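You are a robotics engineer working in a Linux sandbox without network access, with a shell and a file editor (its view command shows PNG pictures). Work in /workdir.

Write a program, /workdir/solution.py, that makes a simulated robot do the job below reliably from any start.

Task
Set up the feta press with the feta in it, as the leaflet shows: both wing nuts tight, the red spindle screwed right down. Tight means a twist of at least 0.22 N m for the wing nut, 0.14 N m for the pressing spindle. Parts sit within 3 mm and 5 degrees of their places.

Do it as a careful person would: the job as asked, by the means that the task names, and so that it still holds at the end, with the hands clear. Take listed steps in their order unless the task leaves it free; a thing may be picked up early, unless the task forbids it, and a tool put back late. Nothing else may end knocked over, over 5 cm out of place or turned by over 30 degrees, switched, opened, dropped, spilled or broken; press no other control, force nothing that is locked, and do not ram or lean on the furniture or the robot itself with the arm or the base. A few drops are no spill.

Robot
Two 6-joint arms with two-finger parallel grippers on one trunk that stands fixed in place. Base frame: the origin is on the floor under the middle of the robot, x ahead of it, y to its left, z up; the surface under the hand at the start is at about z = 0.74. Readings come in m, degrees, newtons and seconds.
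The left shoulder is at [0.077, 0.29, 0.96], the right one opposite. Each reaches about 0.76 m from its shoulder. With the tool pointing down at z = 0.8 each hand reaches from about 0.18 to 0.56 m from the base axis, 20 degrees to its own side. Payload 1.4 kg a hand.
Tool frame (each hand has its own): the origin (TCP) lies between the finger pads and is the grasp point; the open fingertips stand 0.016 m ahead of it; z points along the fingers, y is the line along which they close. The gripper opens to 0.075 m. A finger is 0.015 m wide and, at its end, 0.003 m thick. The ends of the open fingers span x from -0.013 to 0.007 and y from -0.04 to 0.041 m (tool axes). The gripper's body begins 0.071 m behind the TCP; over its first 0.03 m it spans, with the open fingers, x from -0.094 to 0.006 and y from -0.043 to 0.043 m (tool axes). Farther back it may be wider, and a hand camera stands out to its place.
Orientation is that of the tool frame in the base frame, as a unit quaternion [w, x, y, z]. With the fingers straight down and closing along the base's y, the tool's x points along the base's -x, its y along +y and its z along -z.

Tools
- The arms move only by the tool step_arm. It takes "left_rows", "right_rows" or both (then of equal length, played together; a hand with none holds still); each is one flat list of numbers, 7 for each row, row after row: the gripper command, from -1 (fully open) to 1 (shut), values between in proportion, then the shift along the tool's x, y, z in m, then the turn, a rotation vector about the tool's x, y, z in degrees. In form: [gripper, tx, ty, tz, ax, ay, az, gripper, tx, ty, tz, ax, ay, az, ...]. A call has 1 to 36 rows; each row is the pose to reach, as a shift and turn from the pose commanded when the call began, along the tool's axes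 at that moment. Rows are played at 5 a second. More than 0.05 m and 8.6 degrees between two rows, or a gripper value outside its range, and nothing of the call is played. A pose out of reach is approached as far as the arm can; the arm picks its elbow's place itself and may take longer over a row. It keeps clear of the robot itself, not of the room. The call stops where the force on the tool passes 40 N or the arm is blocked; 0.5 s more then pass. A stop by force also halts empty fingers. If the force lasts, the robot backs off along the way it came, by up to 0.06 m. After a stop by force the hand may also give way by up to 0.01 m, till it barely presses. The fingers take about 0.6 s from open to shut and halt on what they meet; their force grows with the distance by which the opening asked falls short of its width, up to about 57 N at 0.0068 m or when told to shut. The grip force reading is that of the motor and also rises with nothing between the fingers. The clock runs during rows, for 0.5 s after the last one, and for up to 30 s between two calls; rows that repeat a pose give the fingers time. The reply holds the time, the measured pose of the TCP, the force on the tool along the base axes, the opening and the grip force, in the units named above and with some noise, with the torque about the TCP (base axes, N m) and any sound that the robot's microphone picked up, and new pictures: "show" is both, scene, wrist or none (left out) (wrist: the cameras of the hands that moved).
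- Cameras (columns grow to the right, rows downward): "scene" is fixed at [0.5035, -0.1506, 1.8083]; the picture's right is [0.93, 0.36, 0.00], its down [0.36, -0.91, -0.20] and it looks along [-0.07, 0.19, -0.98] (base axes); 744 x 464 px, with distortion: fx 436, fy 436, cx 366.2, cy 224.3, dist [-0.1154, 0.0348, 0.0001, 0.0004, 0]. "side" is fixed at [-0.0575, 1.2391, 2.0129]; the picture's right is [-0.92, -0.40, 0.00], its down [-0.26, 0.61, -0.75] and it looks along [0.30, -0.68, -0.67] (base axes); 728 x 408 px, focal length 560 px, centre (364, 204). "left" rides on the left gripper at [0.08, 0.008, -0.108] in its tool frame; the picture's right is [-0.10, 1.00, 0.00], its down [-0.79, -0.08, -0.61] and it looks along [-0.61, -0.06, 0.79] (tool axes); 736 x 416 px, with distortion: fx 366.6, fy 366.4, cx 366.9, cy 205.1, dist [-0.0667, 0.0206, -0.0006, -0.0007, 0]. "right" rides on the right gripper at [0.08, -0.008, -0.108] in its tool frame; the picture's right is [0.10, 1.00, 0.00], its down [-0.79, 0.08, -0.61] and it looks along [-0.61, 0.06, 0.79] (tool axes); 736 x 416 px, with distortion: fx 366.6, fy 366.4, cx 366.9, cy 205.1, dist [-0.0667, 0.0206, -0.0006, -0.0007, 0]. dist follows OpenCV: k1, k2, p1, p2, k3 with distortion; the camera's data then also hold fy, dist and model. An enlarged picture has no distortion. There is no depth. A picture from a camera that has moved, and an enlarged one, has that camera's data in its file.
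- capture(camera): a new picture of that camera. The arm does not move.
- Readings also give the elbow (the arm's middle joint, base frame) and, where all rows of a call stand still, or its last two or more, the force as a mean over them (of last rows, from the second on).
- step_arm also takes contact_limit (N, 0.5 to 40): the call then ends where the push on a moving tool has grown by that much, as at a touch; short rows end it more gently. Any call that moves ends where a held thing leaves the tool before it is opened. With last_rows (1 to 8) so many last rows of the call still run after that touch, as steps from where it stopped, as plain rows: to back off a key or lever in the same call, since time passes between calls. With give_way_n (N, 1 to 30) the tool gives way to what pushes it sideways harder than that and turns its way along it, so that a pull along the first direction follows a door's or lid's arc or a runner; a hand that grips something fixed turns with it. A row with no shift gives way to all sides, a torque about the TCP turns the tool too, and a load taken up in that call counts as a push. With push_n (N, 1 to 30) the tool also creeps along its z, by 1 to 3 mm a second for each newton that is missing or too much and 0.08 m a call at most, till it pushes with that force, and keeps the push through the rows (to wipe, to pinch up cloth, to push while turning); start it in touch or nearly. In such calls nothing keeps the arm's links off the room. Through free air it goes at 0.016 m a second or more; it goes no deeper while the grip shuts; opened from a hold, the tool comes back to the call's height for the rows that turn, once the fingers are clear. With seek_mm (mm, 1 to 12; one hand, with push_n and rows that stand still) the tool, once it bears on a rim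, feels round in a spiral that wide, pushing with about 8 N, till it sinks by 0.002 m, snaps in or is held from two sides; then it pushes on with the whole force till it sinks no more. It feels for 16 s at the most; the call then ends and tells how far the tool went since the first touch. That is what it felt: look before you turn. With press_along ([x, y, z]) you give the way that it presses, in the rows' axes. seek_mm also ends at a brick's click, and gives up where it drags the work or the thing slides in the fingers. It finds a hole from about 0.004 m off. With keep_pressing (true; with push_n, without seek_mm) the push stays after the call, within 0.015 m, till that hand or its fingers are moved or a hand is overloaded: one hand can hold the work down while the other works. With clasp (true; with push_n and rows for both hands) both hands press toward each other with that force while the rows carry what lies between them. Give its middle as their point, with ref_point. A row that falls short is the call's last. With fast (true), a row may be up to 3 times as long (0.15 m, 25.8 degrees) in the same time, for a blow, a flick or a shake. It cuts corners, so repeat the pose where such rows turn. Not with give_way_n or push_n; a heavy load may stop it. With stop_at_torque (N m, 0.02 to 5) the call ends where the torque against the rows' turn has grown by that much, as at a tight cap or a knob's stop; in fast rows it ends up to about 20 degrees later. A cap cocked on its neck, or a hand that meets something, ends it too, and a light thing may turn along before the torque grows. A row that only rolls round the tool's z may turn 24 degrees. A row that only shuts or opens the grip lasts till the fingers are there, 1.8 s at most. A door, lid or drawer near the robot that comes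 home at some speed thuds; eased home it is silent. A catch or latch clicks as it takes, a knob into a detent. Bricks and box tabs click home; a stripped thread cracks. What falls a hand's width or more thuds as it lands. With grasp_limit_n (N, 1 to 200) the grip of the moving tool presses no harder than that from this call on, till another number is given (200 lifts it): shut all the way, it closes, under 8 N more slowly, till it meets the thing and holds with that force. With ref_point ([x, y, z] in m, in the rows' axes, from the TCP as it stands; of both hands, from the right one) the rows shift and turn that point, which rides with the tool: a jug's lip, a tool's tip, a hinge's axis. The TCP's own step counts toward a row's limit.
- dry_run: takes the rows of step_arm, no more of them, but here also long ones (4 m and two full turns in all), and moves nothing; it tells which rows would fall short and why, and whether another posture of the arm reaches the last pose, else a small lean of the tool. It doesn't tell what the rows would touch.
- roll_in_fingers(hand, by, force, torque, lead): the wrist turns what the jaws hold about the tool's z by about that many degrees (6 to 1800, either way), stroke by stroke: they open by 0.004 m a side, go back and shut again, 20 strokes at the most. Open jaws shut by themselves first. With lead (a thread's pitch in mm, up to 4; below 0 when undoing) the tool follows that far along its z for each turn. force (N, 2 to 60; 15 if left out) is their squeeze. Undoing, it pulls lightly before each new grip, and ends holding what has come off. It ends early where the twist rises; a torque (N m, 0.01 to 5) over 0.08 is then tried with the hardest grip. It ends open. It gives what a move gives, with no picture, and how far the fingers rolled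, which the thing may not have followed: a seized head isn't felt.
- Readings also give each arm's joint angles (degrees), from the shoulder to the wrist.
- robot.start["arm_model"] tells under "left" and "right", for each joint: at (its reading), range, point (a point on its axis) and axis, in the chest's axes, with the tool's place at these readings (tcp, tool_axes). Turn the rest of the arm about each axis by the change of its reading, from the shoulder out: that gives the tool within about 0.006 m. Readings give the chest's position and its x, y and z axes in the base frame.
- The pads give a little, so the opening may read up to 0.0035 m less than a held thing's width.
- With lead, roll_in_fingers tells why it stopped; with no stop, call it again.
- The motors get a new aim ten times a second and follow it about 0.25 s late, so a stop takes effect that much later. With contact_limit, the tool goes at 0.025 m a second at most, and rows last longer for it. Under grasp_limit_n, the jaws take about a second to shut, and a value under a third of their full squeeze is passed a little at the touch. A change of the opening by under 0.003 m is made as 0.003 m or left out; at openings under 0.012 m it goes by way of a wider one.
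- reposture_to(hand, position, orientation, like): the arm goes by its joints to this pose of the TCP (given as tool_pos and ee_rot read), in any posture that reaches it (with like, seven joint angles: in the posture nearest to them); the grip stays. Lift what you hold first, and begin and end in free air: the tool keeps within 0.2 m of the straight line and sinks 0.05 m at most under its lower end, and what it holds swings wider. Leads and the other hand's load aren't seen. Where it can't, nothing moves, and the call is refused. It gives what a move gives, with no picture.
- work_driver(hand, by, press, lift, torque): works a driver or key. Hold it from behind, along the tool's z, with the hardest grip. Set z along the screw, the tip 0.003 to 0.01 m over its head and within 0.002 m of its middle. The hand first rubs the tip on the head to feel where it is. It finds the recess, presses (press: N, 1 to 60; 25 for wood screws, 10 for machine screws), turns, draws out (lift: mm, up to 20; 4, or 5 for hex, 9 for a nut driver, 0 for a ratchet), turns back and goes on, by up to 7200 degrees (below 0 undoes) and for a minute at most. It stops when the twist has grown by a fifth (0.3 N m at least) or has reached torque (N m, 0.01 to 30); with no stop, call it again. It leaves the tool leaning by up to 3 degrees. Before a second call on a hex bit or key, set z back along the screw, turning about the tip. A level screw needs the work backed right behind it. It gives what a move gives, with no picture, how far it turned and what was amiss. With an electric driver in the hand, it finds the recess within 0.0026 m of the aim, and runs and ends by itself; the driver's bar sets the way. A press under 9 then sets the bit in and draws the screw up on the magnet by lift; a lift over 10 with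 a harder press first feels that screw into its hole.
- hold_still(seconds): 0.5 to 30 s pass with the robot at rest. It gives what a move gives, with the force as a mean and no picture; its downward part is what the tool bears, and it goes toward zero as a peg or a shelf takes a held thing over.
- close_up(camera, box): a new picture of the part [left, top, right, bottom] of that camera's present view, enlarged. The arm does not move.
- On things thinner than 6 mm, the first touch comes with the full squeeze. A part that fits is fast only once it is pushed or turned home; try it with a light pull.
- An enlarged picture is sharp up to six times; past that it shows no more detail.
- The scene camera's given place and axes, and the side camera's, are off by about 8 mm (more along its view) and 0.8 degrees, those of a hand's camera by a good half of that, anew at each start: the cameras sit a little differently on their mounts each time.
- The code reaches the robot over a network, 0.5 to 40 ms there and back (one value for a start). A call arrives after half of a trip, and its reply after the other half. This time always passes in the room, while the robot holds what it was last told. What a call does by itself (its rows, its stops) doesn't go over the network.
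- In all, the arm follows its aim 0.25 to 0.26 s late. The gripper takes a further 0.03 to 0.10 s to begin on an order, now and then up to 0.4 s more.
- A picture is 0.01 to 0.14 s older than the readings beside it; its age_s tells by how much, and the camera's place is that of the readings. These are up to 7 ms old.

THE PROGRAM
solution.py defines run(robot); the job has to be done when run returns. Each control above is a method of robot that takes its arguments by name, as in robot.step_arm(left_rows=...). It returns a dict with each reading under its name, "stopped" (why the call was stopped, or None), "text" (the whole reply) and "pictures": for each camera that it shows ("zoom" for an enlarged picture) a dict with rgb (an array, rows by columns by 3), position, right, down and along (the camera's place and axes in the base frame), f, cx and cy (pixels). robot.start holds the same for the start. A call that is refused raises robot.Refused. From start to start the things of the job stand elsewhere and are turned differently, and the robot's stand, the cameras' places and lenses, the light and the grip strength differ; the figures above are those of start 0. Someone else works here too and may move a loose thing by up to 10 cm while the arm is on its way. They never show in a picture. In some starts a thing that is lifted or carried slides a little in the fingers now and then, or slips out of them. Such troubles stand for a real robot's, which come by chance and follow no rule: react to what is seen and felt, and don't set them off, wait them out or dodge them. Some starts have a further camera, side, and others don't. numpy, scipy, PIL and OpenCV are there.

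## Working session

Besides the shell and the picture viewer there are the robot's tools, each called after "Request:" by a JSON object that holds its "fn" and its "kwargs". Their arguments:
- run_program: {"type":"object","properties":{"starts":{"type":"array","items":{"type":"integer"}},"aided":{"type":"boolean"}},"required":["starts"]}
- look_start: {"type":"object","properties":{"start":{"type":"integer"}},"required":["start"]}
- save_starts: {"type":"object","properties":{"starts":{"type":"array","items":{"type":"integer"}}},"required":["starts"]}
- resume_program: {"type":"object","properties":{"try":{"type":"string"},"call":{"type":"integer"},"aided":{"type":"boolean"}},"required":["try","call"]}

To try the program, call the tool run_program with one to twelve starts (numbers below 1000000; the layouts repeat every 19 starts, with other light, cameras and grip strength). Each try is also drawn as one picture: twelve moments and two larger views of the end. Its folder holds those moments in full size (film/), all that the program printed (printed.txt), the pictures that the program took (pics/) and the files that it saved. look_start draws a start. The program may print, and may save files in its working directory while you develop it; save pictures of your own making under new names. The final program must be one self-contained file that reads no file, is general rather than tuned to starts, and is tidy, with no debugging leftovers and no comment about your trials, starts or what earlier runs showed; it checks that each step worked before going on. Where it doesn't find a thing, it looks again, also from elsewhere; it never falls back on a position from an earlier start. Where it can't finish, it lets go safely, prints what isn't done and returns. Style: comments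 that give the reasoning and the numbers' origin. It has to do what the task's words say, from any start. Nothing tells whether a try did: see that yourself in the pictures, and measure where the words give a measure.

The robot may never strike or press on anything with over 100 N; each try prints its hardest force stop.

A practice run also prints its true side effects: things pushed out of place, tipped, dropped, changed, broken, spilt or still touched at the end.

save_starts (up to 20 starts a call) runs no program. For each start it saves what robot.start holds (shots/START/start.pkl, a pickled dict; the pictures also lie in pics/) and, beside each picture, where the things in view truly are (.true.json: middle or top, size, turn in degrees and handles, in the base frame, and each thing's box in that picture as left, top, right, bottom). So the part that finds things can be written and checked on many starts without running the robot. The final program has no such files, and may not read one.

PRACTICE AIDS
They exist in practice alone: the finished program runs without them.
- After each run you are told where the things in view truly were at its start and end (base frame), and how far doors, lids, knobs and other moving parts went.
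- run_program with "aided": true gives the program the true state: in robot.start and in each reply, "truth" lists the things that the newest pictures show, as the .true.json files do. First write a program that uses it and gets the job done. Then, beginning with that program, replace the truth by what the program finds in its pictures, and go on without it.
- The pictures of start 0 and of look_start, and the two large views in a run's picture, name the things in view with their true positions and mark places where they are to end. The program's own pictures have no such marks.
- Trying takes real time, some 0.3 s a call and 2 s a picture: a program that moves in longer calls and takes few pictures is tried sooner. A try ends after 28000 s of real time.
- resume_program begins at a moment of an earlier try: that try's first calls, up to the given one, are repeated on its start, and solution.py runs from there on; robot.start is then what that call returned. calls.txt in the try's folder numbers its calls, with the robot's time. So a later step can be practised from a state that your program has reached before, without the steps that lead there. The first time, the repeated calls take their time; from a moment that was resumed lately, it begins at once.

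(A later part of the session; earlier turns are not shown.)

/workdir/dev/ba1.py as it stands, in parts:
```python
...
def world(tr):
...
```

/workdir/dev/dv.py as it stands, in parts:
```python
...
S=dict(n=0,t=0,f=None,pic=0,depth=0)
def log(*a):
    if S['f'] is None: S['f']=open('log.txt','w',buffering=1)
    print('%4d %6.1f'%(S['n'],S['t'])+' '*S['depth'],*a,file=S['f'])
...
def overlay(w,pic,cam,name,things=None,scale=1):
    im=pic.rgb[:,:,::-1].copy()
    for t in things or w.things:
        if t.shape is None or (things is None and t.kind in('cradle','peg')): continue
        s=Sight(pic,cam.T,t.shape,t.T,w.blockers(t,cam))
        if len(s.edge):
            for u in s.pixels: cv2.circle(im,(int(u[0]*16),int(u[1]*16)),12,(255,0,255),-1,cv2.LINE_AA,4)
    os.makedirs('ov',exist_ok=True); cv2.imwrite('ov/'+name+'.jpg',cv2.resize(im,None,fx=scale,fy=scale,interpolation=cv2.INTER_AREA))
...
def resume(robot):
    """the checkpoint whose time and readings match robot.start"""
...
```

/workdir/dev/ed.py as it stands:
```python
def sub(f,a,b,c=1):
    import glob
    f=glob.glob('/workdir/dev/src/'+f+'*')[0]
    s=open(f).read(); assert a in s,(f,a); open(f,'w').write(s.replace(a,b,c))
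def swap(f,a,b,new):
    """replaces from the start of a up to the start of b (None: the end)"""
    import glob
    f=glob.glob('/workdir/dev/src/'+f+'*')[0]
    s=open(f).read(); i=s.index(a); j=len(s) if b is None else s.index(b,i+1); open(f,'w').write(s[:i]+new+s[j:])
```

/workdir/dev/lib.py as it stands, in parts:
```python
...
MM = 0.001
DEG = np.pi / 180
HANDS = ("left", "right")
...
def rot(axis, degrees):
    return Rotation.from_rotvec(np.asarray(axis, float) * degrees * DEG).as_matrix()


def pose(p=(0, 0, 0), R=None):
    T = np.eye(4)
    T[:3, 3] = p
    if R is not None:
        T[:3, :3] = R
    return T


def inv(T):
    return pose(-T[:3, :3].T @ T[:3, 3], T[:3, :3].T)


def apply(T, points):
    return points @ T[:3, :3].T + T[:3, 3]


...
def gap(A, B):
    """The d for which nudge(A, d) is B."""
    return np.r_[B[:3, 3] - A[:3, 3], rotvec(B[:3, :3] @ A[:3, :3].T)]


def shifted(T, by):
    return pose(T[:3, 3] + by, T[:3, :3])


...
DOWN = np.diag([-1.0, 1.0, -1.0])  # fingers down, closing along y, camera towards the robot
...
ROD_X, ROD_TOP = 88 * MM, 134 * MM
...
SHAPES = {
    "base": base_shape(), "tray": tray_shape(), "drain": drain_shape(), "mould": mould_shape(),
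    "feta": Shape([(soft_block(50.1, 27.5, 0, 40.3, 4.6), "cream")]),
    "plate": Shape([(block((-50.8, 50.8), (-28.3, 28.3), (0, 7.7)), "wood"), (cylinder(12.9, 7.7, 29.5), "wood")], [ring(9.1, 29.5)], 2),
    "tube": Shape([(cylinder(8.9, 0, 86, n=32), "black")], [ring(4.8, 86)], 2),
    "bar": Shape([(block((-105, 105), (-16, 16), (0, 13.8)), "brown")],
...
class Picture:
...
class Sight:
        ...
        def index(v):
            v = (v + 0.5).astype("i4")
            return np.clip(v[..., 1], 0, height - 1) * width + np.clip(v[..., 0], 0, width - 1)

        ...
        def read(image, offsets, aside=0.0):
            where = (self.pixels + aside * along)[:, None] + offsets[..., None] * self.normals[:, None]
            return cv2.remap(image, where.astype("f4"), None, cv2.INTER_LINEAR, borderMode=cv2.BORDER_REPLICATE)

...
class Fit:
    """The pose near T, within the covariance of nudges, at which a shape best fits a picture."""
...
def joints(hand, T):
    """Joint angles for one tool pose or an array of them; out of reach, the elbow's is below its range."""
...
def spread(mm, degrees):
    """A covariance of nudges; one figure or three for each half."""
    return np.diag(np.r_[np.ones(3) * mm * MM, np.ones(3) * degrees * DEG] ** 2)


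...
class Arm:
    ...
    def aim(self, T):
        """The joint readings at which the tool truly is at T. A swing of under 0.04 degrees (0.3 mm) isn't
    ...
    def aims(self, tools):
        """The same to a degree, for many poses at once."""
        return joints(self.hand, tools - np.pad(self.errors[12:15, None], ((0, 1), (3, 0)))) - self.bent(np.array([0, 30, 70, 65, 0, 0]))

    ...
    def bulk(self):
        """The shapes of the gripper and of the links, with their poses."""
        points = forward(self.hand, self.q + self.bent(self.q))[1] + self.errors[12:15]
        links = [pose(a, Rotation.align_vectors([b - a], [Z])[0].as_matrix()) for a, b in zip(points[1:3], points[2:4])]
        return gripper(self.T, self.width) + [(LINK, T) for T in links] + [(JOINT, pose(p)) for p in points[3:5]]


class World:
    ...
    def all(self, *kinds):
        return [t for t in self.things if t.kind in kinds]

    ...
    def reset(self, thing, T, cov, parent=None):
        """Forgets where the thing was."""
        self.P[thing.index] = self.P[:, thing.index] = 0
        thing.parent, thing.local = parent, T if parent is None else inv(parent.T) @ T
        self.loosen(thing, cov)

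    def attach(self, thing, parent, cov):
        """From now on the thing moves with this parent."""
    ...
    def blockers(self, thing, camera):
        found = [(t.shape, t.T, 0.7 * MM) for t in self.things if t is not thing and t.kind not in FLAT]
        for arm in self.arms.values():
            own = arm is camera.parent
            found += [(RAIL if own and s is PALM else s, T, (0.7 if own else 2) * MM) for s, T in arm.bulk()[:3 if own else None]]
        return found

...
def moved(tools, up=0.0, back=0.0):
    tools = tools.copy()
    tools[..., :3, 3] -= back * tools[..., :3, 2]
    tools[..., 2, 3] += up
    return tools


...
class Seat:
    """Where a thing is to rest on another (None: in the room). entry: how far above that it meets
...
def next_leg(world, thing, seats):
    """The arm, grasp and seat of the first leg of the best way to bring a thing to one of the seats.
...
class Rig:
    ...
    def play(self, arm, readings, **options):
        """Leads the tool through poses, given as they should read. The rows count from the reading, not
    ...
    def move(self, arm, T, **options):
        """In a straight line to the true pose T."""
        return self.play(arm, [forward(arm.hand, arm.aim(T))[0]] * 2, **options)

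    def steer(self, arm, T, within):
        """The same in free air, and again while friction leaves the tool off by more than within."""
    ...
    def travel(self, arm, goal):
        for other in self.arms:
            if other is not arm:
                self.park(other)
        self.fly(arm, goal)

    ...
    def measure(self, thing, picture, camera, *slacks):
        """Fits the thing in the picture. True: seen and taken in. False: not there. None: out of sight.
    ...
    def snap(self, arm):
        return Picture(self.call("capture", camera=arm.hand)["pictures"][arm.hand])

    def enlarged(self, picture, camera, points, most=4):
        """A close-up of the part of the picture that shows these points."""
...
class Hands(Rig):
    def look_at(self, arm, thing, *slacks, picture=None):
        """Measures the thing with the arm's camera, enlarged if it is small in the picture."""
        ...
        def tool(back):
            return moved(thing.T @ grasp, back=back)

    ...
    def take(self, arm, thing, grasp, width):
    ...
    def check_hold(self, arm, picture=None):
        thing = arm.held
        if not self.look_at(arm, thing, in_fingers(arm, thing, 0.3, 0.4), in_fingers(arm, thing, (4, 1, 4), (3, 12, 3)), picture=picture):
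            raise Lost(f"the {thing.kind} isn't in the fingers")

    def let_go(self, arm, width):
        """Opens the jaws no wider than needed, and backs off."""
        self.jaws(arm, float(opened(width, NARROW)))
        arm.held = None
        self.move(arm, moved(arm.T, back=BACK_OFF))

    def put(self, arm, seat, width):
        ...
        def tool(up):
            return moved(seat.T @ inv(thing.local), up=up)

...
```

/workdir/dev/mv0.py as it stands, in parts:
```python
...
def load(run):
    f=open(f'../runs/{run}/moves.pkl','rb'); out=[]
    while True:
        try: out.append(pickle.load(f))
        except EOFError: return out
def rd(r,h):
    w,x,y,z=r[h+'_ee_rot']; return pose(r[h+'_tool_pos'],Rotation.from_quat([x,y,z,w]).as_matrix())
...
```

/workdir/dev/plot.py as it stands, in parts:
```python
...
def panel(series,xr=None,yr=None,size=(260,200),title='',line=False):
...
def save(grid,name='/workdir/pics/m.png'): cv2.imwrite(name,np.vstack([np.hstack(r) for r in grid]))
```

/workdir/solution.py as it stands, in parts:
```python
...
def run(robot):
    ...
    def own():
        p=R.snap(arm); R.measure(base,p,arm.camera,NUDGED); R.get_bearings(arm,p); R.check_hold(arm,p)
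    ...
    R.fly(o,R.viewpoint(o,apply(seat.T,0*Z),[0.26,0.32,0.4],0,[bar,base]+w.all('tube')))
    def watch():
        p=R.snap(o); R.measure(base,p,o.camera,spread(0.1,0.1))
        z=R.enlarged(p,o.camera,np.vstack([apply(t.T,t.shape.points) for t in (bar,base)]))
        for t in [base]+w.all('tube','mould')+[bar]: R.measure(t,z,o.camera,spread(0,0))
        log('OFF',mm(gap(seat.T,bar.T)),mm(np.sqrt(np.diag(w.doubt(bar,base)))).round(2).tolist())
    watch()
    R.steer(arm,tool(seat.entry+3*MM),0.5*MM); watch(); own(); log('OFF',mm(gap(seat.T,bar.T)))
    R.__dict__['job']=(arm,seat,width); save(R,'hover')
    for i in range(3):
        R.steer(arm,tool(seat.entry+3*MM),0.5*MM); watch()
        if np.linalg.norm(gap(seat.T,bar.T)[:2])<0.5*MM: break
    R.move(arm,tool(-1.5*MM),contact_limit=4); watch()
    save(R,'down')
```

View /tmp/m.png

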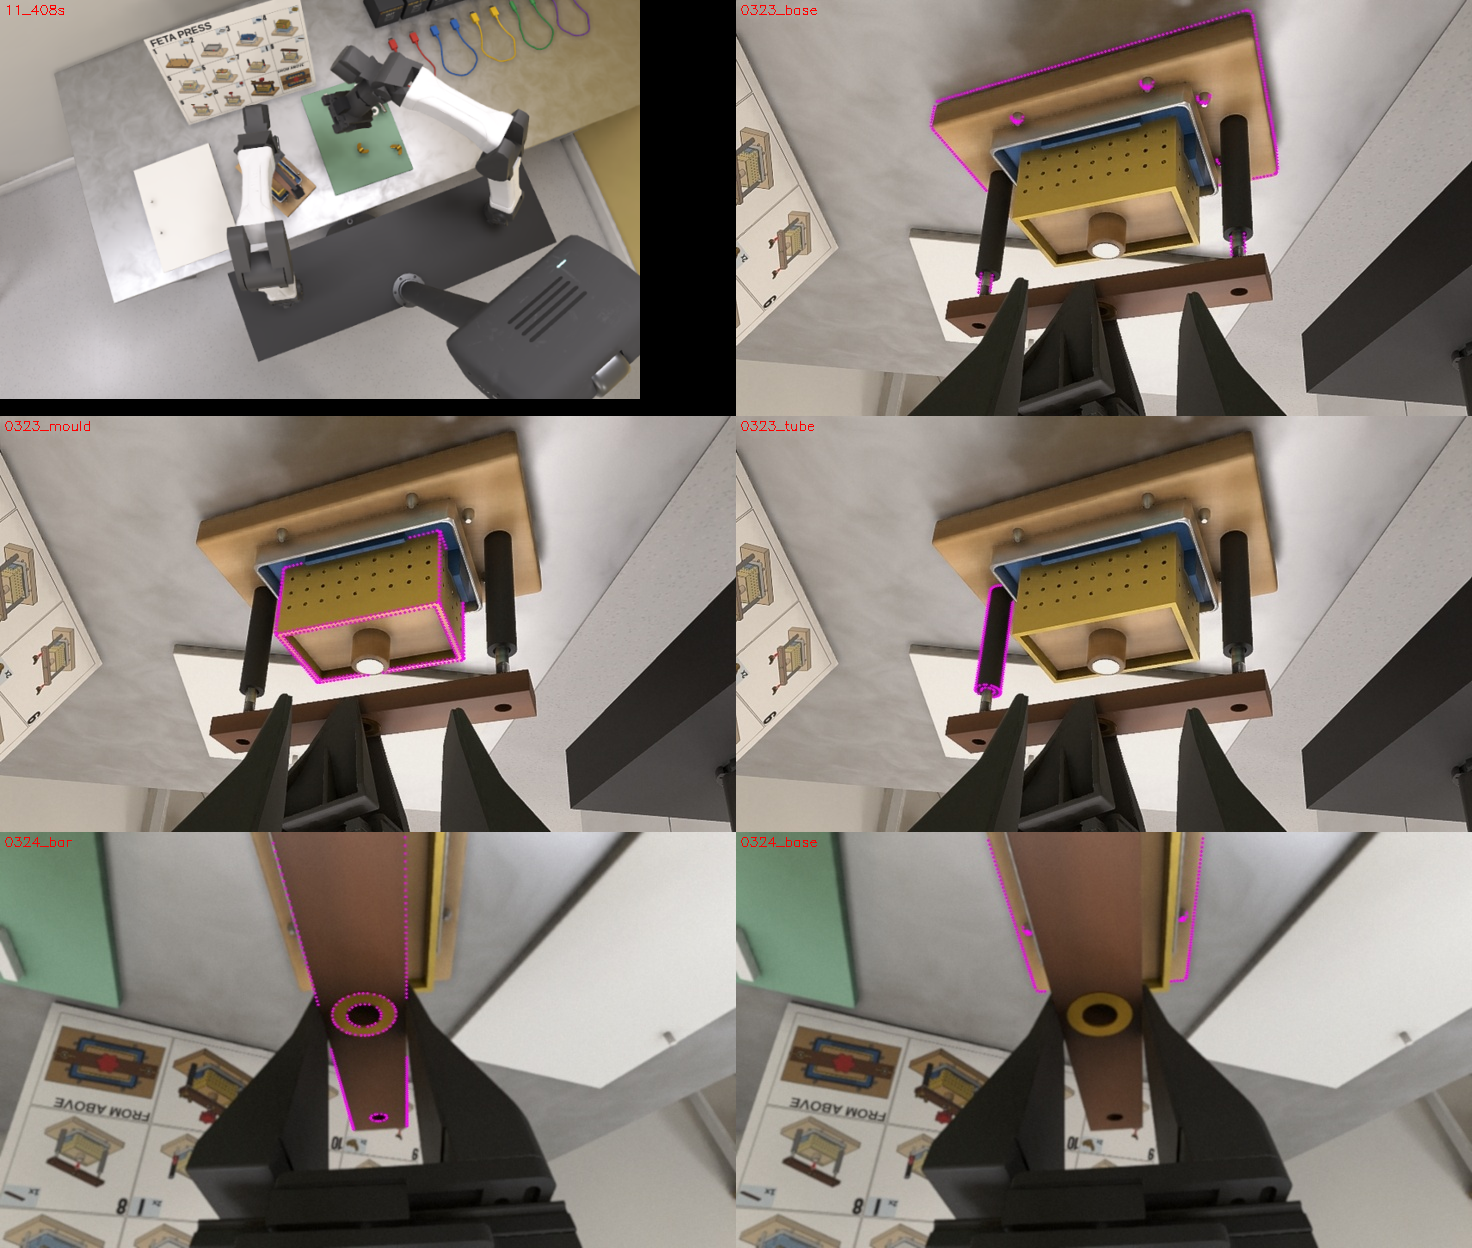

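```bash
cd /workdir/dev; cat mv0.py; cat plot.py | head -30; sed -n 1,40p mv2.py
```

```text
from lib import *
import pickle,sys
np.set_printoptions(suppress=True,linewidth=220,precision=2)
def load(run):
    f=open(f'../runs/{run}/moves.pkl','rb'); out=[]
    while True:
        try: out.append(pickle.load(f))
        except EOFError: return out
def rd(r,h):
    w,x,y,z=r[h+'_ee_rot']; return pose(r[h+'_tool_pos'],Rotation.from_quat([x,y,z,w]).as_matrix())
if __name__=='__main__':
  cmd=None
  for n,c,a,b,r in load(sys.argv[1])[:int(sys.argv[2])]:
    h='left'; rows=np.reshape(a[h+'_rows'],(-1,7)); D=pose(rows[-1,1:4],Rotation.from_rotvec(rows[-1,4:],degrees=True).as_matrix())
    if cmd is None: cmd=b[h]
    new=cmd@D; R=rd(r,h)
    print(n,len(rows),'want',joints(h,b[h]@D)-joints(h,b[h]),'got-want',joints(h,R)-joints(h,b[h]@D),'miss mm',gap(b[h]@D,R)[:3]/MM,'read-cmd',gap(new,R)[:3]/MM,'S' if r['stopped'] else '')
    cmd=new
import numpy as np,cv2
def panel(series,xr=None,yr=None,size=(260,200),title='',line=False):
    im=np.full((size[1],size[0],3),255,'u1'); allx=np.concatenate([s[0] for s in series]); ally=np.concatenate([s[1] for s in series])
    xr=xr or (allx.min(),allx.max()+1e-9); yr=yr or (ally.min(),ally.max()+1e-9)
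    px=lambda x,y:(int(8+(x-xr[0])/(xr[1]-xr[0])*(size[0]-16)),int(size[1]-8-(y-yr[0])/(yr[1]-yr[0])*(size[1]-16)))
    cv2.line(im,px(xr[0],0),px(xr[1],0),(200,200,200)); cv2.line(im,px(0,yr[0]),px(0,yr[1]),(200,200,200))
    for (x,y),c in zip(series,[(200,0,0),(0,0,220),(0,150,0),(0,140,220),(150,0,150),(100,100,100)]*9):
        P=[px(a,b) for a,b in zip(x,y)]
        for p in P: cv2.circle(im,p,2,c,-1)
        if line: cv2.polylines(im,[np.array(P)],False,c)
    cv2.putText(im,'%s x%.3g..%.3g y%.3g..%.3g'%(title,*xr,*yr),(2,11),0,0.36,(0,0,0)); cv2.rectangle(im,(0,0),(size[0]-1,size[1]-1),(0,0,0)); return im
def save(grid,name='/workdir/pics/m.png'): cv2.imwrite(name,np.vstack([np.hstack(r) for r in grid]))
from mv0 import *
h='left'; cmd=None; D_=[]
for n,c,a,b,r in load('011_start15')[1:]:
    rows=np.reshape(a[h+'_rows'],(-1,7)); D=pose(rows[-1,1:4],Rotation.from_rotvec(rows[-1,4:],degrees=True).as_matrix())
    R=rd(r,h); w=gap(b[h],b[h]@D); big=np.linalg.norm(w[:3])>0.05
    old=cmd; cmd=R if big else cmd@D
    if big: seg=len(D_); D_.append([]); continue
    if np.linalg.norm(w)<1e-6: continue
    D_[-1].append((joints(h,cmd)-joints(h,old),joints(h,R)-joints(h,cmd),np.array(r['left_joint angles']),R,cmd))

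from plot import *
G=[]
for i,seg in enumerate(D_):
    dq=np.array([s[0] for s in seg]); e=np.array([s[1] for s in seg])
    print(np.array([s[2]-joints(h,s[3]) for s in seg])[:4] if len(seg[0][2])==6 else seg[0][2])
    G.append([panel([(np.clip(dq[:,j],-2,2),e[:,j]-e[:,j].mean())],(-2,2),(-1,1),title=str(j)) for j in range(6)])
save(G)
```

```bash
cd /workdir/dev; cat > mv3.py <<'E'
from mv0 import *
from plot import *
import glob,os
rows_=[]
for run in sys.argv[1:]:
  prev={}
  for n,c,a,b,r in load(run):
    for h in HANDS:
        if h+'_rows' not in a: continue
        rows=np.reshape(a[h+'_rows'],(-1,7)); D=pose(rows[-1,1:4],Rotation.from_rotvec(rows[-1,4:],degrees=True).as_matrix())
        q0=joints(h,b[h]); want=joints(h,b[h]@D)-q0; got=joints(h,rd(r,h))-q0
        ok=len(rows)==2 and not r['stopped'] and 'contact_limit' not in a
        if ok and h in prev: rows_.append((want,got,prev[h][0],prev[h][1]))
        prev[h]=(want,got)
W,Gt,PW,PG=[np.array(c) for c in zip(*rows_)]
G=[]
for lim in (0.6,2.5):
    G.append([panel([(W[m,j],Gt[m,j]) for m in (PW[:,j]>0,PW[:,j]<=0)],(-lim,lim),(-lim,lim),size=(250,250),title=str(j)) for j in range(6)])
G.append([panel([(np.clip(W[m,j],-6,6),(Gt-W)[m,j]) for m in (PW[:,j]>0,PW[:,j]<=0)],(-6,6),(-1.5,1.5),size=(250,250),title=str(j)) for j in range(6)])
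save(G); print(len(W))
E
python3 mv3.py 008_start8 009_start8 013_start2 014_start8 008_start2 008_start17
```

```text
Traceback (most recent call last):
  File "/workdir/dev/mv3.py", line 7, in <module>
    for n,c,a,b,r in load(run):
                     ~~~~^^^^^
  File "/workdir/dev/mv0.py", line 5, in load
    f=open(f'../runs/{run}/moves.pkl','rb'); out=[]
FileNotFoundError: [Errno 2] No such file or directory: '../runs/008_start8/moves.pkl'
```

View /workdir/pics/m.png

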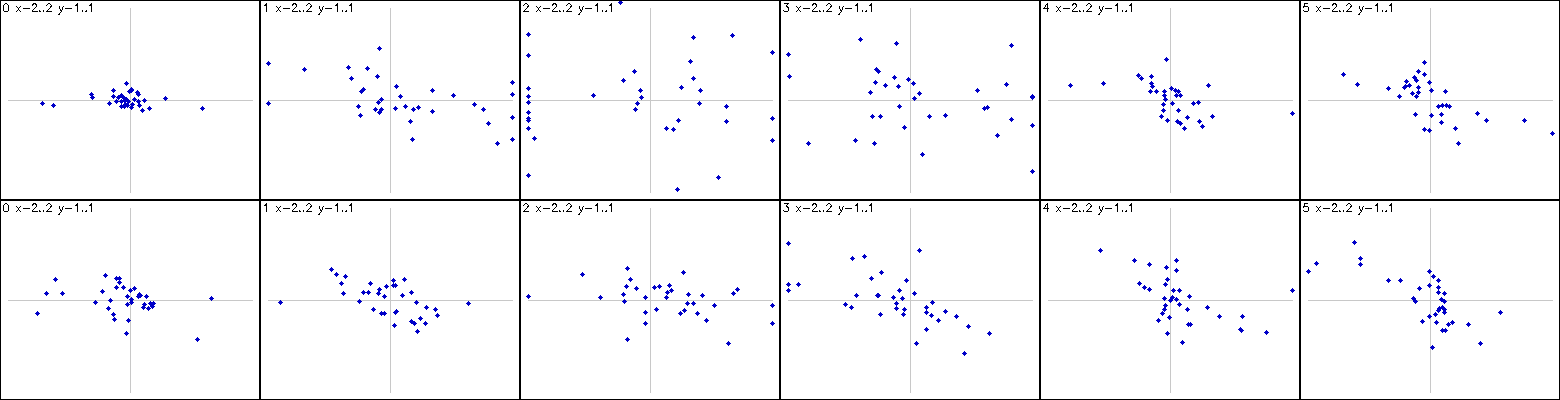

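```bash
cd /workdir/dev; python3 mv3.py $(ls ../runs/*/moves.pkl | cut -d/ -f3)
```

```text
145
```

View /workdir/pics/m.png

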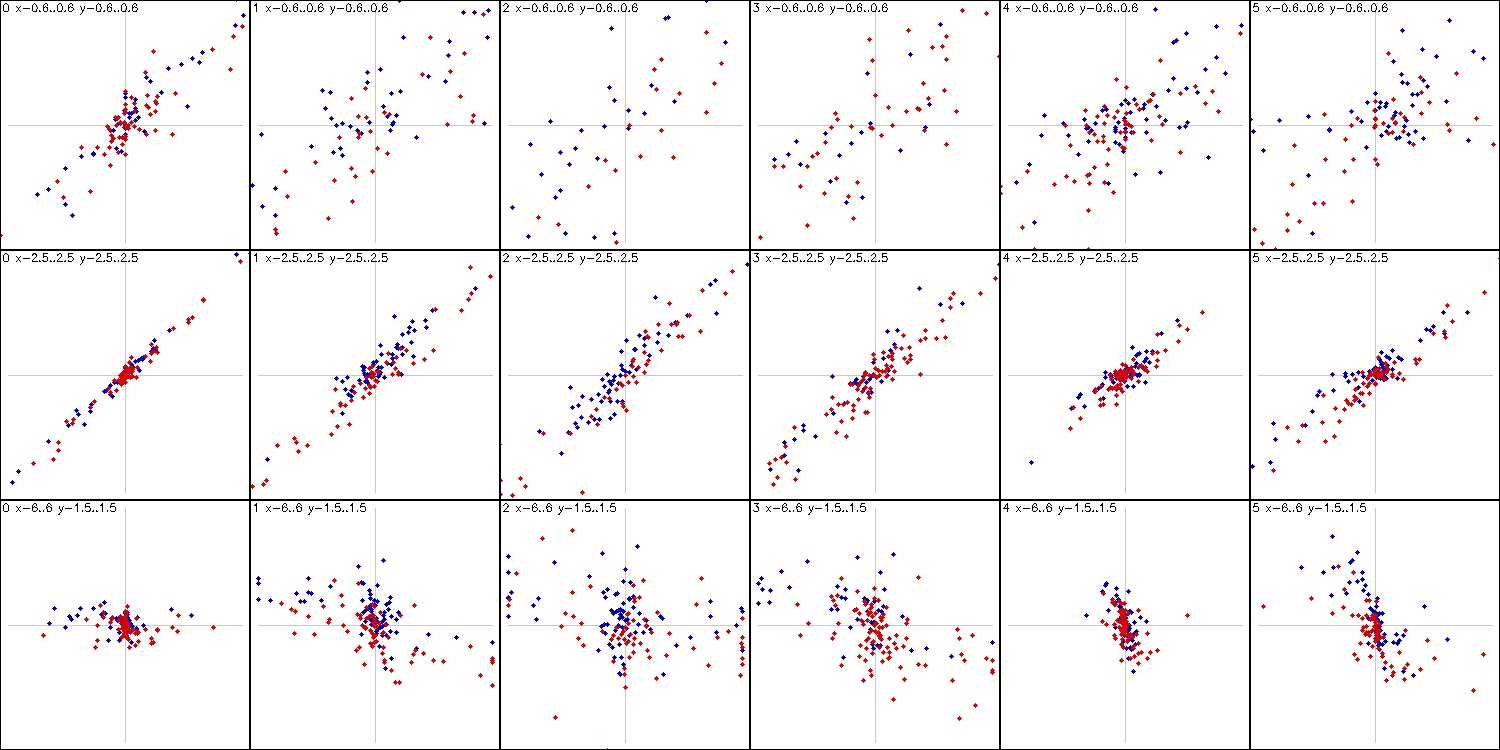

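```bash
cd /workdir; python3 - <<'E'
s=open('solution.py').read()
s=s.replace("    R.__dict__['job']=(arm,seat,width); save(R,'hover')","    seat.suits=None; R.__dict__['job']=(arm,seat,width); save(R,'hover')")
i=s.index("    for i in range(3):")
s=s[:i]+'''    rng=np.random.default_rng(0)
    for mode,off in [('plain',(0,0)),('seek',(1.5,0)),('seek',(0,-2)),('wig',(1.5,0)),('wig',(0,-1.5)),('wig',(-1,1)),('plain',(0,0)),('plain',(0,0))]:
        log('=====',mode,off)
        T=shifted(tool(seat.entry+3*MM),np.r_[off,0]*MM)
        R.steer(arm,T,0.6*MM); watch()
        r=R.move(arm,shifted(T,-9*MM*Z),contact_limit=3); watch()
        if r['stopped'] or bar.T[2,3]-seat.T[2,3]>seat.entry-3*MM:
            down=[float(v) for v in -arm.read[2,:3]]
            if mode=='seek':
                R.play(arm,[arm.read]*2,push_n=4,seek_mm=4,press_along=down)
            elif mode=='wig':
                P=[shifted(arm.read,np.array([np.cos(a),np.sin(a),0])*(1+3*k/30)*MM) for k,a in enumerate(np.arange(30)*50*DEG)]+[arm.read]*2
                R.play(arm,P,push_n=2,press_along=down)
            watch()
        R.move(arm,moved(arm.T,up=seat.entry+6*MM-(bar.T[2,3]-seat.T[2,3]))); own()
    save(R,'end')
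'''
open('solution.py','w').write(s)
E
```

```text
(no output)
```

Request:
{"fn": "resume_program", "kwargs": {"try": "009_start8", "call": 267}}

```text
start 8: the program crashed; ended at 316 s after 0 calls; force stops 0; side effects: none; picture: runs/015_start8/film.png
truly, at the start (base frame, m): press base middle [0.385, 0.229, 0.807], turned -154.0 degrees; drip tray middle [0.508, 0.477, 0.761], turned -90.0 degrees; drain plate middle [0.386, 0.478, 0.766], turned -90.0 degrees; cheese mould middle [0.27, 0.422, 0.779], turned -105.0 degrees; feta block middle [0.45, 0.04, 0.772], turned 146.0 degrees; pressing plate middle [0.329, 0.044, 0.767], turned 105.0 degrees; cross bar middle [0.551, -0.053, 0.769], turned -92.0 degrees; spacer tube middle [0.347, 0.608, 0.795], turned -90.0 degrees; spacer tube middle [0.447, 0.608, 0.795], turned -90.0 degrees; wing nut middle [0.371, -0.045, 0.76], turned 23.0 degrees; wing nut middle [0.334, -0.145, 0.76], turned -159.0 degrees; pressing spindle middle [0.482, -0.148, 0.773], turned 96.0 degrees; red lead middle [0.556, -0.31, 0.743]; blue lead middle [0.556, -0.46, 0.743]; white prep board middle [0.397, 0.513, 0.753], turned -90.0 degrees; green prep board middle [0.431, -0.049, 0.757], turned -92.0 degrees
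truly, at the end (base frame, m): press base middle [0.385, 0.229, 0.807], turned -154.0 degrees; drip tray middle [0.385, 0.229, 0.773], turned -154.0 degrees; drain plate middle [0.383, 0.23, 0.782], turned 26.0 degrees; cheese mould middle [0.382, 0.231, 0.801], turned -154.0 degrees; pressing plate middle [0.383, 0.231, 0.829], turned 27.0 degrees; cross bar middle [0.551, -0.053, 0.769], turned -92.0 degrees; spacer tube middle [0.463, 0.268, 0.807], turned 3.0 degrees; spacer tube middle [0.306, 0.189, 0.807], turned 56.0 degrees; wing nut middle [0.373, -0.044, 0.76], turned 23.0 degrees; wing nut middle [0.336, -0.144, 0.76], turned -159.0 degrees; pressing spindle middle [0.482, -0.148, 0.773], turned 96.0 degrees; feta press leaflet middle [0.726, 0.214, 0.873], turned -93.0 degrees; white prep board middle [0.397, 0.513, 0.753], turned -90.0 degrees; green prep board middle [0.431, -0.049, 0.757], turned -92.0 degrees
Traceback (most recent call last):
  File "solution.py", line 4, in run
    R,name=resume(robot); w=R.world
           ~~~~~~^^^^^^^
  File "/workdir/dev/dv.py", line 91, in resume
    rig,n=pickle.load(open(f,'rb'))
          ~~~~~~~~~~~^^^^^^^^^^^^^^
EOFError: Ran out of input
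```

```bash
cd /workdir; rm runs/014_start8/ck_hover.pkl; python3 - <<'E'
s=open('dev/dv.py').read()
s=s.replace("        rig,n=pickle.load(open(f,'rb'))\n","        try: rig,n=pickle.load(open(f,'rb'))\n        except Exception: continue\n")
open('dev/dv.py','w').write(s)
E
```

```text
(no output)
```

Request:
{"fn": "resume_program", "kwargs": {"try": "009_start8", "call": 267}}

```text
start 8: the program ran to its end; ended at 484 s after 160 calls; force stops 0; side effects: fp bar is still touched; picture: runs/016_start8/film.png
truly, at the start (base frame, m): press base middle [0.385, 0.229, 0.807], turned -154.0 degrees; drip tray middle [0.508, 0.477, 0.761], turned -90.0 degrees; drain plate middle [0.386, 0.478, 0.766], turned -90.0 degrees; cheese mould middle [0.27, 0.422, 0.779], turned -105.0 degrees; feta block middle [0.45, 0.04, 0.772], turned 146.0 degrees; pressing plate middle [0.329, 0.044, 0.767], turned 105.0 degrees; cross bar middle [0.551, -0.053, 0.769], turned -92.0 degrees; spacer tube middle [0.347, 0.608, 0.795], turned -90.0 degrees; spacer tube middle [0.447, 0.608, 0.795], turned -90.0 degrees; wing nut middle [0.371, -0.045, 0.76], turned 23.0 degrees; wing nut middle [0.334, -0.145, 0.76], turned -159.0 degrees; pressing spindle middle [0.482, -0.148, 0.773], turned 96.0 degrees; red lead middle [0.556, -0.31, 0.743]; blue lead middle [0.556, -0.46, 0.743]; white prep board middle [0.397, 0.513, 0.753], turned -90.0 degrees; green prep board middle [0.431, -0.049, 0.757], turned -92.0 degrees
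truly, at the end (base frame, m): press base middle [0.385, 0.229, 0.807], turned -154.0 degrees; drip tray middle [0.385, 0.229, 0.773], turned -154.0 degrees; drain plate middle [0.383, 0.23, 0.782], turned 26.0 degrees; cheese mould middle [0.382, 0.231, 0.801], turned -154.0 degrees; pressing plate middle [0.383, 0.231, 0.829], turned 27.0 degrees; cross bar middle [0.385, 0.228, 0.885], turned 26.0 degrees; spacer tube middle [0.463, 0.268, 0.807], turned 3.0 degrees; spacer tube middle [0.306, 0.189, 0.807], turned 56.0 degrees; wing nut middle [0.373, -0.044, 0.76], turned 23.0 degrees; wing nut middle [0.336, -0.144, 0.76], turned -159.0 degrees; pressing spindle middle [0.482, -0.148, 0.773], turned 96.0 degrees; green prep board middle [0.431, -0.049, 0.757], turned -92.0 degrees; white prep board middle [0.397, 0.513, 0.753], turned -90.0 degrees; feta press leaflet middle [0.726, 0.214, 0.873], turned -93.0 degrees; red lead middle [0.556, -0.31, 0.743]
```

```bash
cd /workdir; dev/lg 016_start8 318 500 260 | grep  "OFF\|====\|contact\|push\|text\|CHECK" | sed -e 's/q \[[^]]*\]//' -e 's/\] \[0\..*//' -e 's/STOP stopped in row.*touch.*/TOUCH/' | head -70
```

```text
 324 406.7 step l 2 {'contact_limit': 5} p [380.5 17.2 770.5]  w46.2 g0 F [0.6, -0.4, 0.4] M [0.0, 0.0, -0.01] 
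 336 422.9 OFF [-0.4 4.5 52.1 -0.3 -0.8 0.4
 342 427.0 OFF [0.4 0.4 25.9 0.1 -0.1 0.2
 343 427.0 OFF [0.6 -0.4 25.5 0.2 -0. -0.1]
 343 427.0 CHECKPOINT hover after call 343
 343 427.0 ===== plain (0, 0)
 348 430.3 OFF [0. 0.4 25.8 -0.2 -0.1 0.1
 349 431.7 step l 2 {'contact_limit': 3} p [382.6 223. 887.1]  w31.8 g27 F [1.0, 0.0, -1.1] M [-0.01, 0.04, 0.03] 
 351 431.7 OFF [-0.9 0.9 18.5 -0.2 -0.3 0.1
 353 432.8 ===== seek (1.5, 0)
 358 435.9 OFF [0.7 0.5 26.1 -0.2 -0.1 0.
 359 437.2 step l 2 {'contact_limit': 3} p [384.7 223.8 888.]  w31.8 g27 F [-0.2, -0.7, 0.1] M [-0.04, 0.03, 0.0] 
 361 437.2 OFF [0.7 2.1 19.8 0.2 0.3 -0.
 363 438.4 ===== seek (0, -2)
 367 440.4 OFF [-0.5 -1.9 26.1 -0.1 -0.1 0.1
 368 441.8 step l 2 {'contact_limit': 3} p [382.5 220.3 891.7]  w31.8 g27 F [-0.3, 0.2, 1.1] M [0.06, -0.14, -0.02] TOUCH
 370 441.8 OFF [-1.2 -1.3 23.2 -0. -0.1 0.1
 371 450.9 step l 2 {'push_n': 4, 'seek_mm': 4, 'press_along': [-0.012583682991138448, 0.009247357826371162, 0.9998780612132709]} p [382.1 224.2 877.6]  w31.8 g26 F [0.65, 0.38, 3.05] M [0.05, -0.11, -0.02] STOP stopped in row 2 (left han
 371 450.9 text: the left tool went since the first touch: [-0.0005, 0.0034, -0.0141]
 373 450.9 OFF [-1.7 2.5 9.1 0. -0.2 0.2
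 375 452.1 ===== wig (1.5, 0)
 380 455.1 OFF [1.3 0.8 26.1 -0.2 -0.1 0.1
 381 456.4 step l 2 {'contact_limit': 3} p [384. 222.6 886.6]  w31.8 g27 F [0.6, 0.0, -1.5] M [0.0, 0.01, 0.02] 
 383 456.4 OFF [-0. 1.2 18.3 -0. 0.6 -0.1
 385 457.6 ===== wig (0, -1.5)
 390 460.6 OFF [0.1 -1.1 26.5 -0.1 -0.1 0.
 391 461.9 step l 2 {'contact_limit': 3} p [383.7 220.9 891.8]  w31.8 g27 F [-1.5, -0.5, -0.2] M [-0.04, 0.02, 0.0] TOUCH
 393 461.9 OFF [-0.1 -0.6 23.3 -0.4 -0.2 -0.
 394 469.1 step l 32 {'push_n': 2, 'press_along': [-0.009158816110081694, 0.02039045900020588, 0.9997501414199561]} p [386.3 220.3 891.6]  w31.8 g26 F [2.0, -0.2, 4.8] M [0.07, 0.03, 0.01] 
 396 469.1 OFF [2.8 -1.6 22.9 -0.6 -0.5 0.1
 398 470.3 ===== wig (-1, 1)
 401 471.4 OFF [-1.3 1.3 26.5 -0.6 0.3 0.3
 402 472.8 step l 2 {'contact_limit': 3} p [382.7 224. 886.8]  w31.8 g27 F [-2.2, -0.5, -1.1] M [0.01, -0.04, 0.01] 
 404 472.8 OFF [-1.1 2.7 18.6 0.2 0.2 0.
 406 473.9 ===== plain (0, 0)
 412 477.8 OFF [-0.4 0.4 26.1 -0.2 -0.3 -0.2
 413 479.1 step l 2 {'contact_limit': 3} p [382.8 222.3 886.1]  w31.8 g27 F [-0.1, -0.2, -0.5] M [0.03, 0.02, -0.01] 
 415 479.1 OFF [-1. 0.8 17.6 0. 0.2 -0.
 417 480.3 ===== plain (0, 0)
 420 481.4 OFF [0.1 0.2 26.1 0.1 0.1 -0.1
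 421 482.8 step l 2 {'contact_limit': 3} p [382.9 222.4 890.5]  w31.8 g27 F [0.1, -0.5, -1.0] M [0.01, 0.03, 0.02] TOUCH
 423 482.8 OFF [-0.8 1.2 21.9 0.2 0.1 -0.1
 425 482.8 OFF [-0.8 1.2 22. 0.2 0. -0.1
 427 484.1 CHECKPOINT end after call 427
```

```bash
cd /workdir; ls runs/016_start8/pics | tail -8; cat runs/016_start8/pics/$(ls runs/016_start8/pics | grep json | tail -1); sed -n 1,30p dev/tru.py; ls runs/016_start8/ov | grep 037
```

```text
466_zoom.json
466_zoom.png
467_right.json
467_right.png
468_zoom.json
468_zoom.png
470_left.json
470_left.png
{"position": [0.3117, 0.1992, 1.0035], "right": [-0.3716, 0.9283, -0.0126], "down": [0.7339, 0.302, 0.6086], "along": [0.5688, 0.2169, -0.7934], "f": 366.6, "cx": 366.9, "cy": 205.1, "fy": 366.4, "dist": [-0.0667, 0.0206, -0.0006, -0.0007, 0], "model": "radial", "age_s": 0.109}import json,glob
def truth(k):
    out=[]
    for f in sorted(glob.glob(f'/workdir/shots/{k%19}/pics/*.true.json')):
        for o in json.load(open(f))['things']:
            if not any(o['name']==p['name'] and o['centre']==p['centre'] for p in out): out.append(o)
    return out
0370_bar.jpg
0370_base.jpg
0370_mould.jpg
0370_tube.jpg
0372_base.jpg
0373_bar.jpg
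0373_base.jpg
0373_mould.jpg
0373_tube.jpg
0375_bar.jpg
0375_base.jpg
0379_base.jpg
```

```bash
cd /workdir/dev; cat > off.py <<'E'
"""offline helpers"""
from lib import *
import lib,pickle,json,glob,sys
from PIL import Image
np.set_printoptions(suppress=True,linewidth=220,precision=2)
def mm(d): return np.r_[d[:3]/MM,d[3:]/DEG]
def pics(run): return sorted(glob.glob(f'/workdir/runs/{run}/pics/*.png'))
def pic(f):
    d=json.load(open(f[:-4]+'.json')); d['rgb']=np.array(Image.open(f).convert('RGB')); return Picture(d)
def ck(run,name):
    rig=pickle.load(open(f'/workdir/runs/{run}/ck_{name}.pkl','rb'))[0]
    for t in rig.world.things: t.shape=SHAPES[t.kind]
    return rig
def draw(p,sights,box=None,k=3):
    im=cv2.resize(p.rgb[:,:,::-1],None,fx=k,fy=k,interpolation=cv2.INTER_CUBIC)
    for s in sights:
        for u in s.pixels: cv2.circle(im,(int((u[0]+.5)*k*16-8),int((u[1]+.5)*k*16-8)),20,(255,0,255),-1,cv2.LINE_AA,4)
    return im if box is None else im[box[1]*k:box[3]*k,box[0]*k:box[2]*k]
E
cat > x3.py <<'E'
from off import *
R=ck('016_start8','hover'); w=R.world; arm,seat,width=R.job; o=[a for a in R.arms if a is not arm][0]
base=w.all('base')[0]; bar=w.all('bar')[0]
Z_=[f for f in pics('016_start8') if 'zoom' in f][-24:]
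print('base',base.T[:3,3]/MM,base.T[:3,2],'cam in base',apply(inv(base.T),o.camera.T[:3,3])/MM)
for t in w.all('tray','drain','mould','plate','tube'): print(t.kind,(inv(base.T)@t.T)[:3,3]/MM,(inv(base.T)@t.T)[:3,2])
for f in Z_:
    p=pic(f); C=o.camera.T; bl=lambda t:[b for b in w.blockers(t,o.camera)]
    fb=Fit(p,C,base.shape,base.T,spread(2,1),bl(base))
    fs=[Fit(p,C,bar.shape,shifted(bar.T,dz*MM*Z),spread(3,1),bl(bar)[:-7]+[(s,shifted(T,dz*MM*Z),3*MM) for s,T in arm.bulk()]) for dz in (0,-8,-16)]; fr=max(fs,key=lambda f:f.score)
    print(f[-12:],'base',mm(gap(base.T,fb.T)),'bar in fitted base',(inv(fb.T)@fr.T)[:3,3]/MM-[0,0,111],'%.2f %.2f'%(fb.support,fr.support))
    if (inv(fb.T)@fr.T)[2,3]<0.123: cv2.imwrite('/tmp/m.png',draw(p,[fb.sight,fr.sight],(170,0,580,380)))
E
python3 x3.py
```

```text
base [381.78 222.85 739.39] [ 0.01 -0.    1.  ] cam in base [-138.04 -315.64  316.75]
drain [-0.35  1.04 27.89] [ 0.   -0.01  1.  ]
mould [-1.45  2.56 34.84] [0. 0. 1.]
plate [-1.3   2.15 73.34] [ 0.01 -0.01  1.  ]
tube [-88.2   -0.32  25.64] [ 0.   -0.01  1.  ]
tube [87.64  0.39 25.07] [-0.   -0.01  1.  ]
tray [ 0.22  0.61 24.79] [ 0.01 -0.01  1.  ]
303_zoom.png base [ 0.81 -4.09  0.18  0.62  0.92  1.02] bar in fitted base [ 1.53  3.51 22.47] 0.17 0.14
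377_zoom.png base [ 0.37  6.17 -2.87  0.64 -0.38 -0.85] bar in fitted base [ 0.93 -0.9  40.93] 0.73 0.37
383_zoom.png base [ 0.62  5.13 -2.68 -0.44  0.19 -0.1 ] bar in fitted base [-3.27 -4.74 27.82] 0.76 0.75
389_zoom.png base [ 0.09  5.78 -2.93  0.67 -0.36 -0.92] bar in fitted base [-0.92 -3.67 28.17] 0.73 0.75
392_zoom.png base [-0.05  6.06 -3.42  0.43 -0.41 -0.74] bar in fitted base [-1.98 -4.19 21.46] 0.72 0.77
399_zoom.png base [-0.07  5.69 -2.9   0.74 -0.39 -1.  ] bar in fitted base [-0.1  -3.87 28.5 ] 0.74 0.76
402_zoom.png base [-0.26  6.05 -3.4   0.62 -0.52 -0.89] bar in fitted base [ 0.61 -3.66 22.79] 0.72 0.77
408_zoom.png base [-0.14  5.85 -3.01  0.75 -0.4  -0.91] bar in fitted base [-2.21 -5.46 28.57] 0.72 0.76
411_zoom.png base [-0.19  5.89 -3.15  0.74 -0.41 -0.89] bar in fitted base [-2.51 -5.04 25.83] 0.73 0.77
415_zoom.png base [ 0.26  5.25 -2.74 -0.3   0.12 -0.18] bar in fitted base [-3.76 -2.85 11.64] 0.71 0.80
422_zoom.png base [-0.14  5.88 -2.78  0.73 -0.35 -0.9 ] bar in fitted base [ 0.49 -3.96 28.51] 0.72 0.76
425_zoom.png base [-0.11  5.86 -2.85  0.56 -0.35 -0.77] bar in fitted base [-0.83 -3.76 20.96] 0.72 0.77
432_zoom.png base [-0.13  5.89 -2.75  0.71 -0.39 -0.91] bar in fitted base [-1.45 -5.76 29.2 ] 0.73 0.76
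435_zoom.png base [-0.18  5.91 -2.78  0.75 -0.4  -0.89] bar in fitted base [-1.46 -5.09 26.  ] 0.73 0.77
438_zoom.png base [-0.22  6.01 -2.86  0.72 -0.45 -0.92] bar in fitted base [ 1.1  -7.6  25.53] 0.73 0.77
443_zoom.png base [-0.17  5.84 -2.71  0.59 -0.38 -0.83] bar in fitted base [-1.97 -2.75 28.96] 0.74 0.76
446_zoom.png base [-0.22  6.03 -2.79  0.67 -0.42 -0.84] bar in fitted base [-1.08 -2.74 21.65] 0.72 0.77
455_zoom.png base [-0.2   5.96 -2.7   0.7  -0.46 -0.92] bar in fitted base [-1.03 -4.04 28.74] 0.73 0.76
458_zoom.png base [-0.24  6.09 -2.81  0.71 -0.45 -0.89] bar in fitted base [-1.57 -3.79 20.29] 0.71 0.78
463_zoom.png base [-0.2   6.05 -2.69  0.7  -0.39 -0.82] bar in fitted base [-0.83 -4.7  28.75] 0.73 0.76
466_zoom.png base [-0.18  5.98 -2.68  0.69 -0.37 -0.8 ] bar in fitted base [-1.51 -3.46 24.67] 0.74 0.77
468_zoom.png base [-0.22  5.91 -2.57  0.8  -0.38 -0.9 ] bar in fitted base [-1.24 -3.17 24.53] 0.74 0.77
```

View /tmp/m.png

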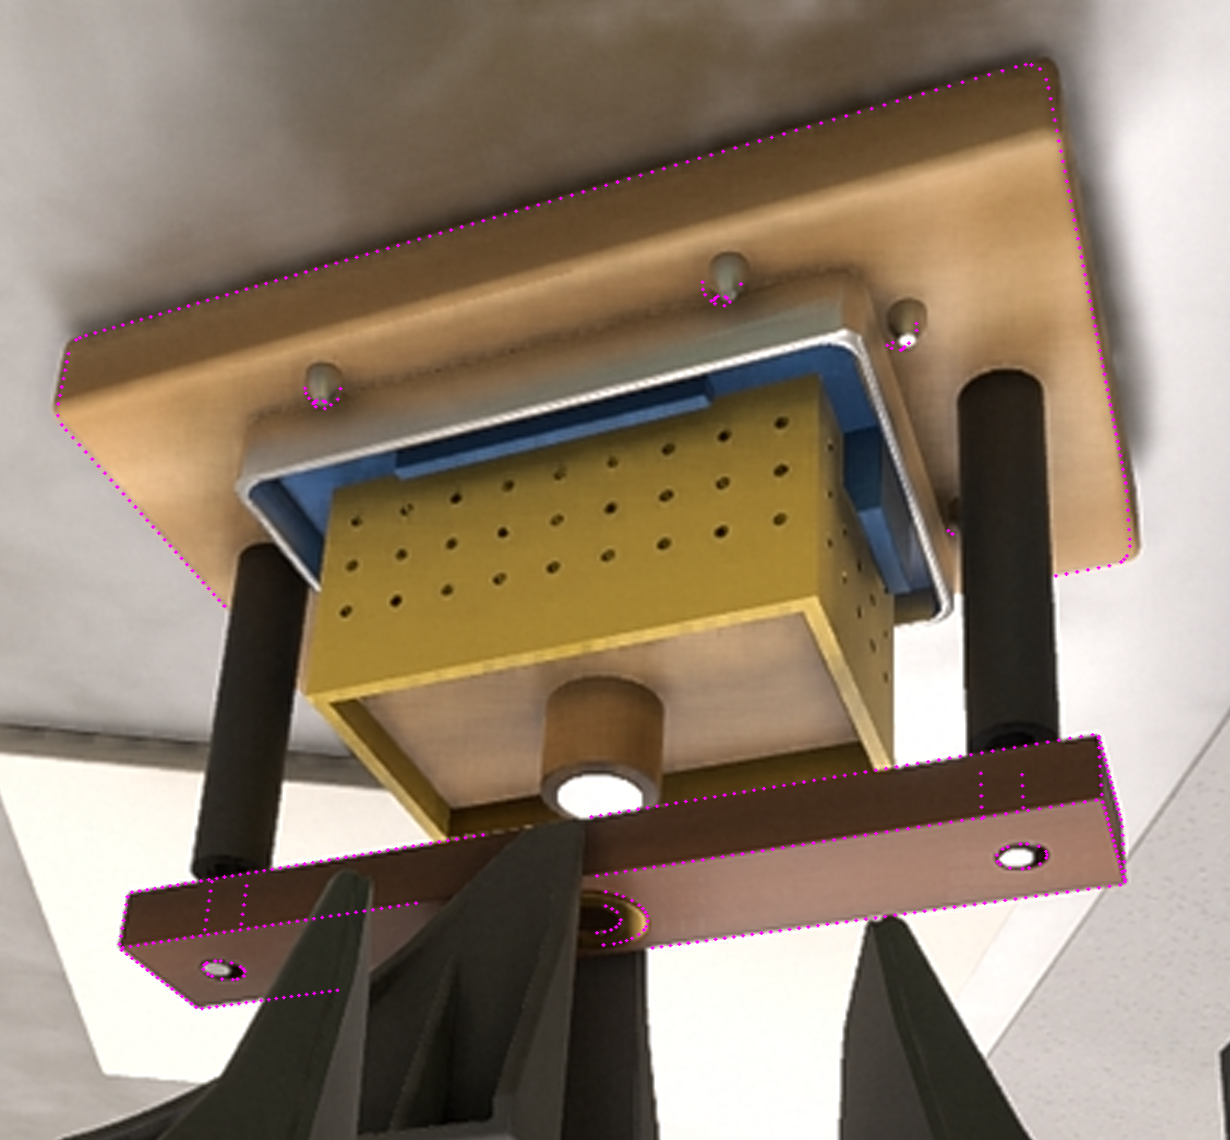

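```bash
cd /workdir
cat > solution.py <<'E'
import sys; sys.path.insert(0,'/workdir/dev')
from dv import *
def coaxial(g): return (g[:,2,2]<-0.999)&(np.abs(g[:,1,1])>0.99)
def run(robot):
    R,name=resume(robot); w=R.world
    base=w.all('base')[0]; bar=w.all('bar')[0]
    if name=='hover':
        arm,seat,width=R.job
        tool=lambda up: shifted(moved(seat.T@inv(bar.local),up=up),np.array([-0.6,1.5,0])*MM)
        R.steer(arm,tool(seat.entry+3*MM),0.6*MM)
        for lim in (4,8):
            R.move(arm,moved(arm.T,up=-1.5*MM-(bar.T[2,3]-seat.T[2,3])),contact_limit=lim); log('left',(bar.T[2,3]-seat.T[2,3])/MM)
            if bar.T[2,3]-seat.T[2,3]<2.5*MM: break
        w.attach(bar,base,spread(0,0)); R.let_go(arm,width); w.reset(bar,seat.T,spread((0.8,0.8,0.5),0.4),base); R.look_at(arm,bar,spread(0,0))
        save(R,'bar')
    nut=w.all('nut')[0]
    seats=[Seat(base,pose((s*ROD_X,0,ROD_TOP),rot(Z,a)),0,0,coaxial) for s in (1,) for a in range(0,360,15)]
    seats=[s for s in seats if abs(w.arms['left'].aims(s.T@pose(19*MM*Z,DOWN))[5]+95)<9]
    while True:
        arm,grasp,width,seat=next_leg(w,nut,seats)
        R.take(arm,nut,grasp,width)
        if seat in seats: break
        R.put(arm,seat,width); save(R,'up')
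    tool=lambda up: moved(seat.T@inv(nut.local),up=up)
    def own():
        p=R.snap(arm); R.measure(bar,p,arm.camera,spread(0,0)); R.measure(base,p,arm.camera,spread(0,0)); R.check_hold(arm,p)
        z=R.enlarged(p,arm.camera,np.vstack([apply(T,nut.shape.points) for T in (nut.T,shifted(seat.T,-12*MM*Z))])); overlay(w,z,arm.camera,'%04d_z'%S['n'])
        log('OFF',mm(gap(seat.T,nut.T)))
    R.travel(arm,arm.aim(tool(30*MM))); own()
    R.steer(arm,tool(10*MM),0.6*MM); own()
    R.steer(arm,tool(3*MM),0.5*MM); own()
    seat.suits=None; R.job=(arm,seat,width); save(R,'nuthover')
    R.move(arm,tool(-9*MM),contact_limit=4); own()
    save(R,'nutdown')
E
```

```text
(no output)
```

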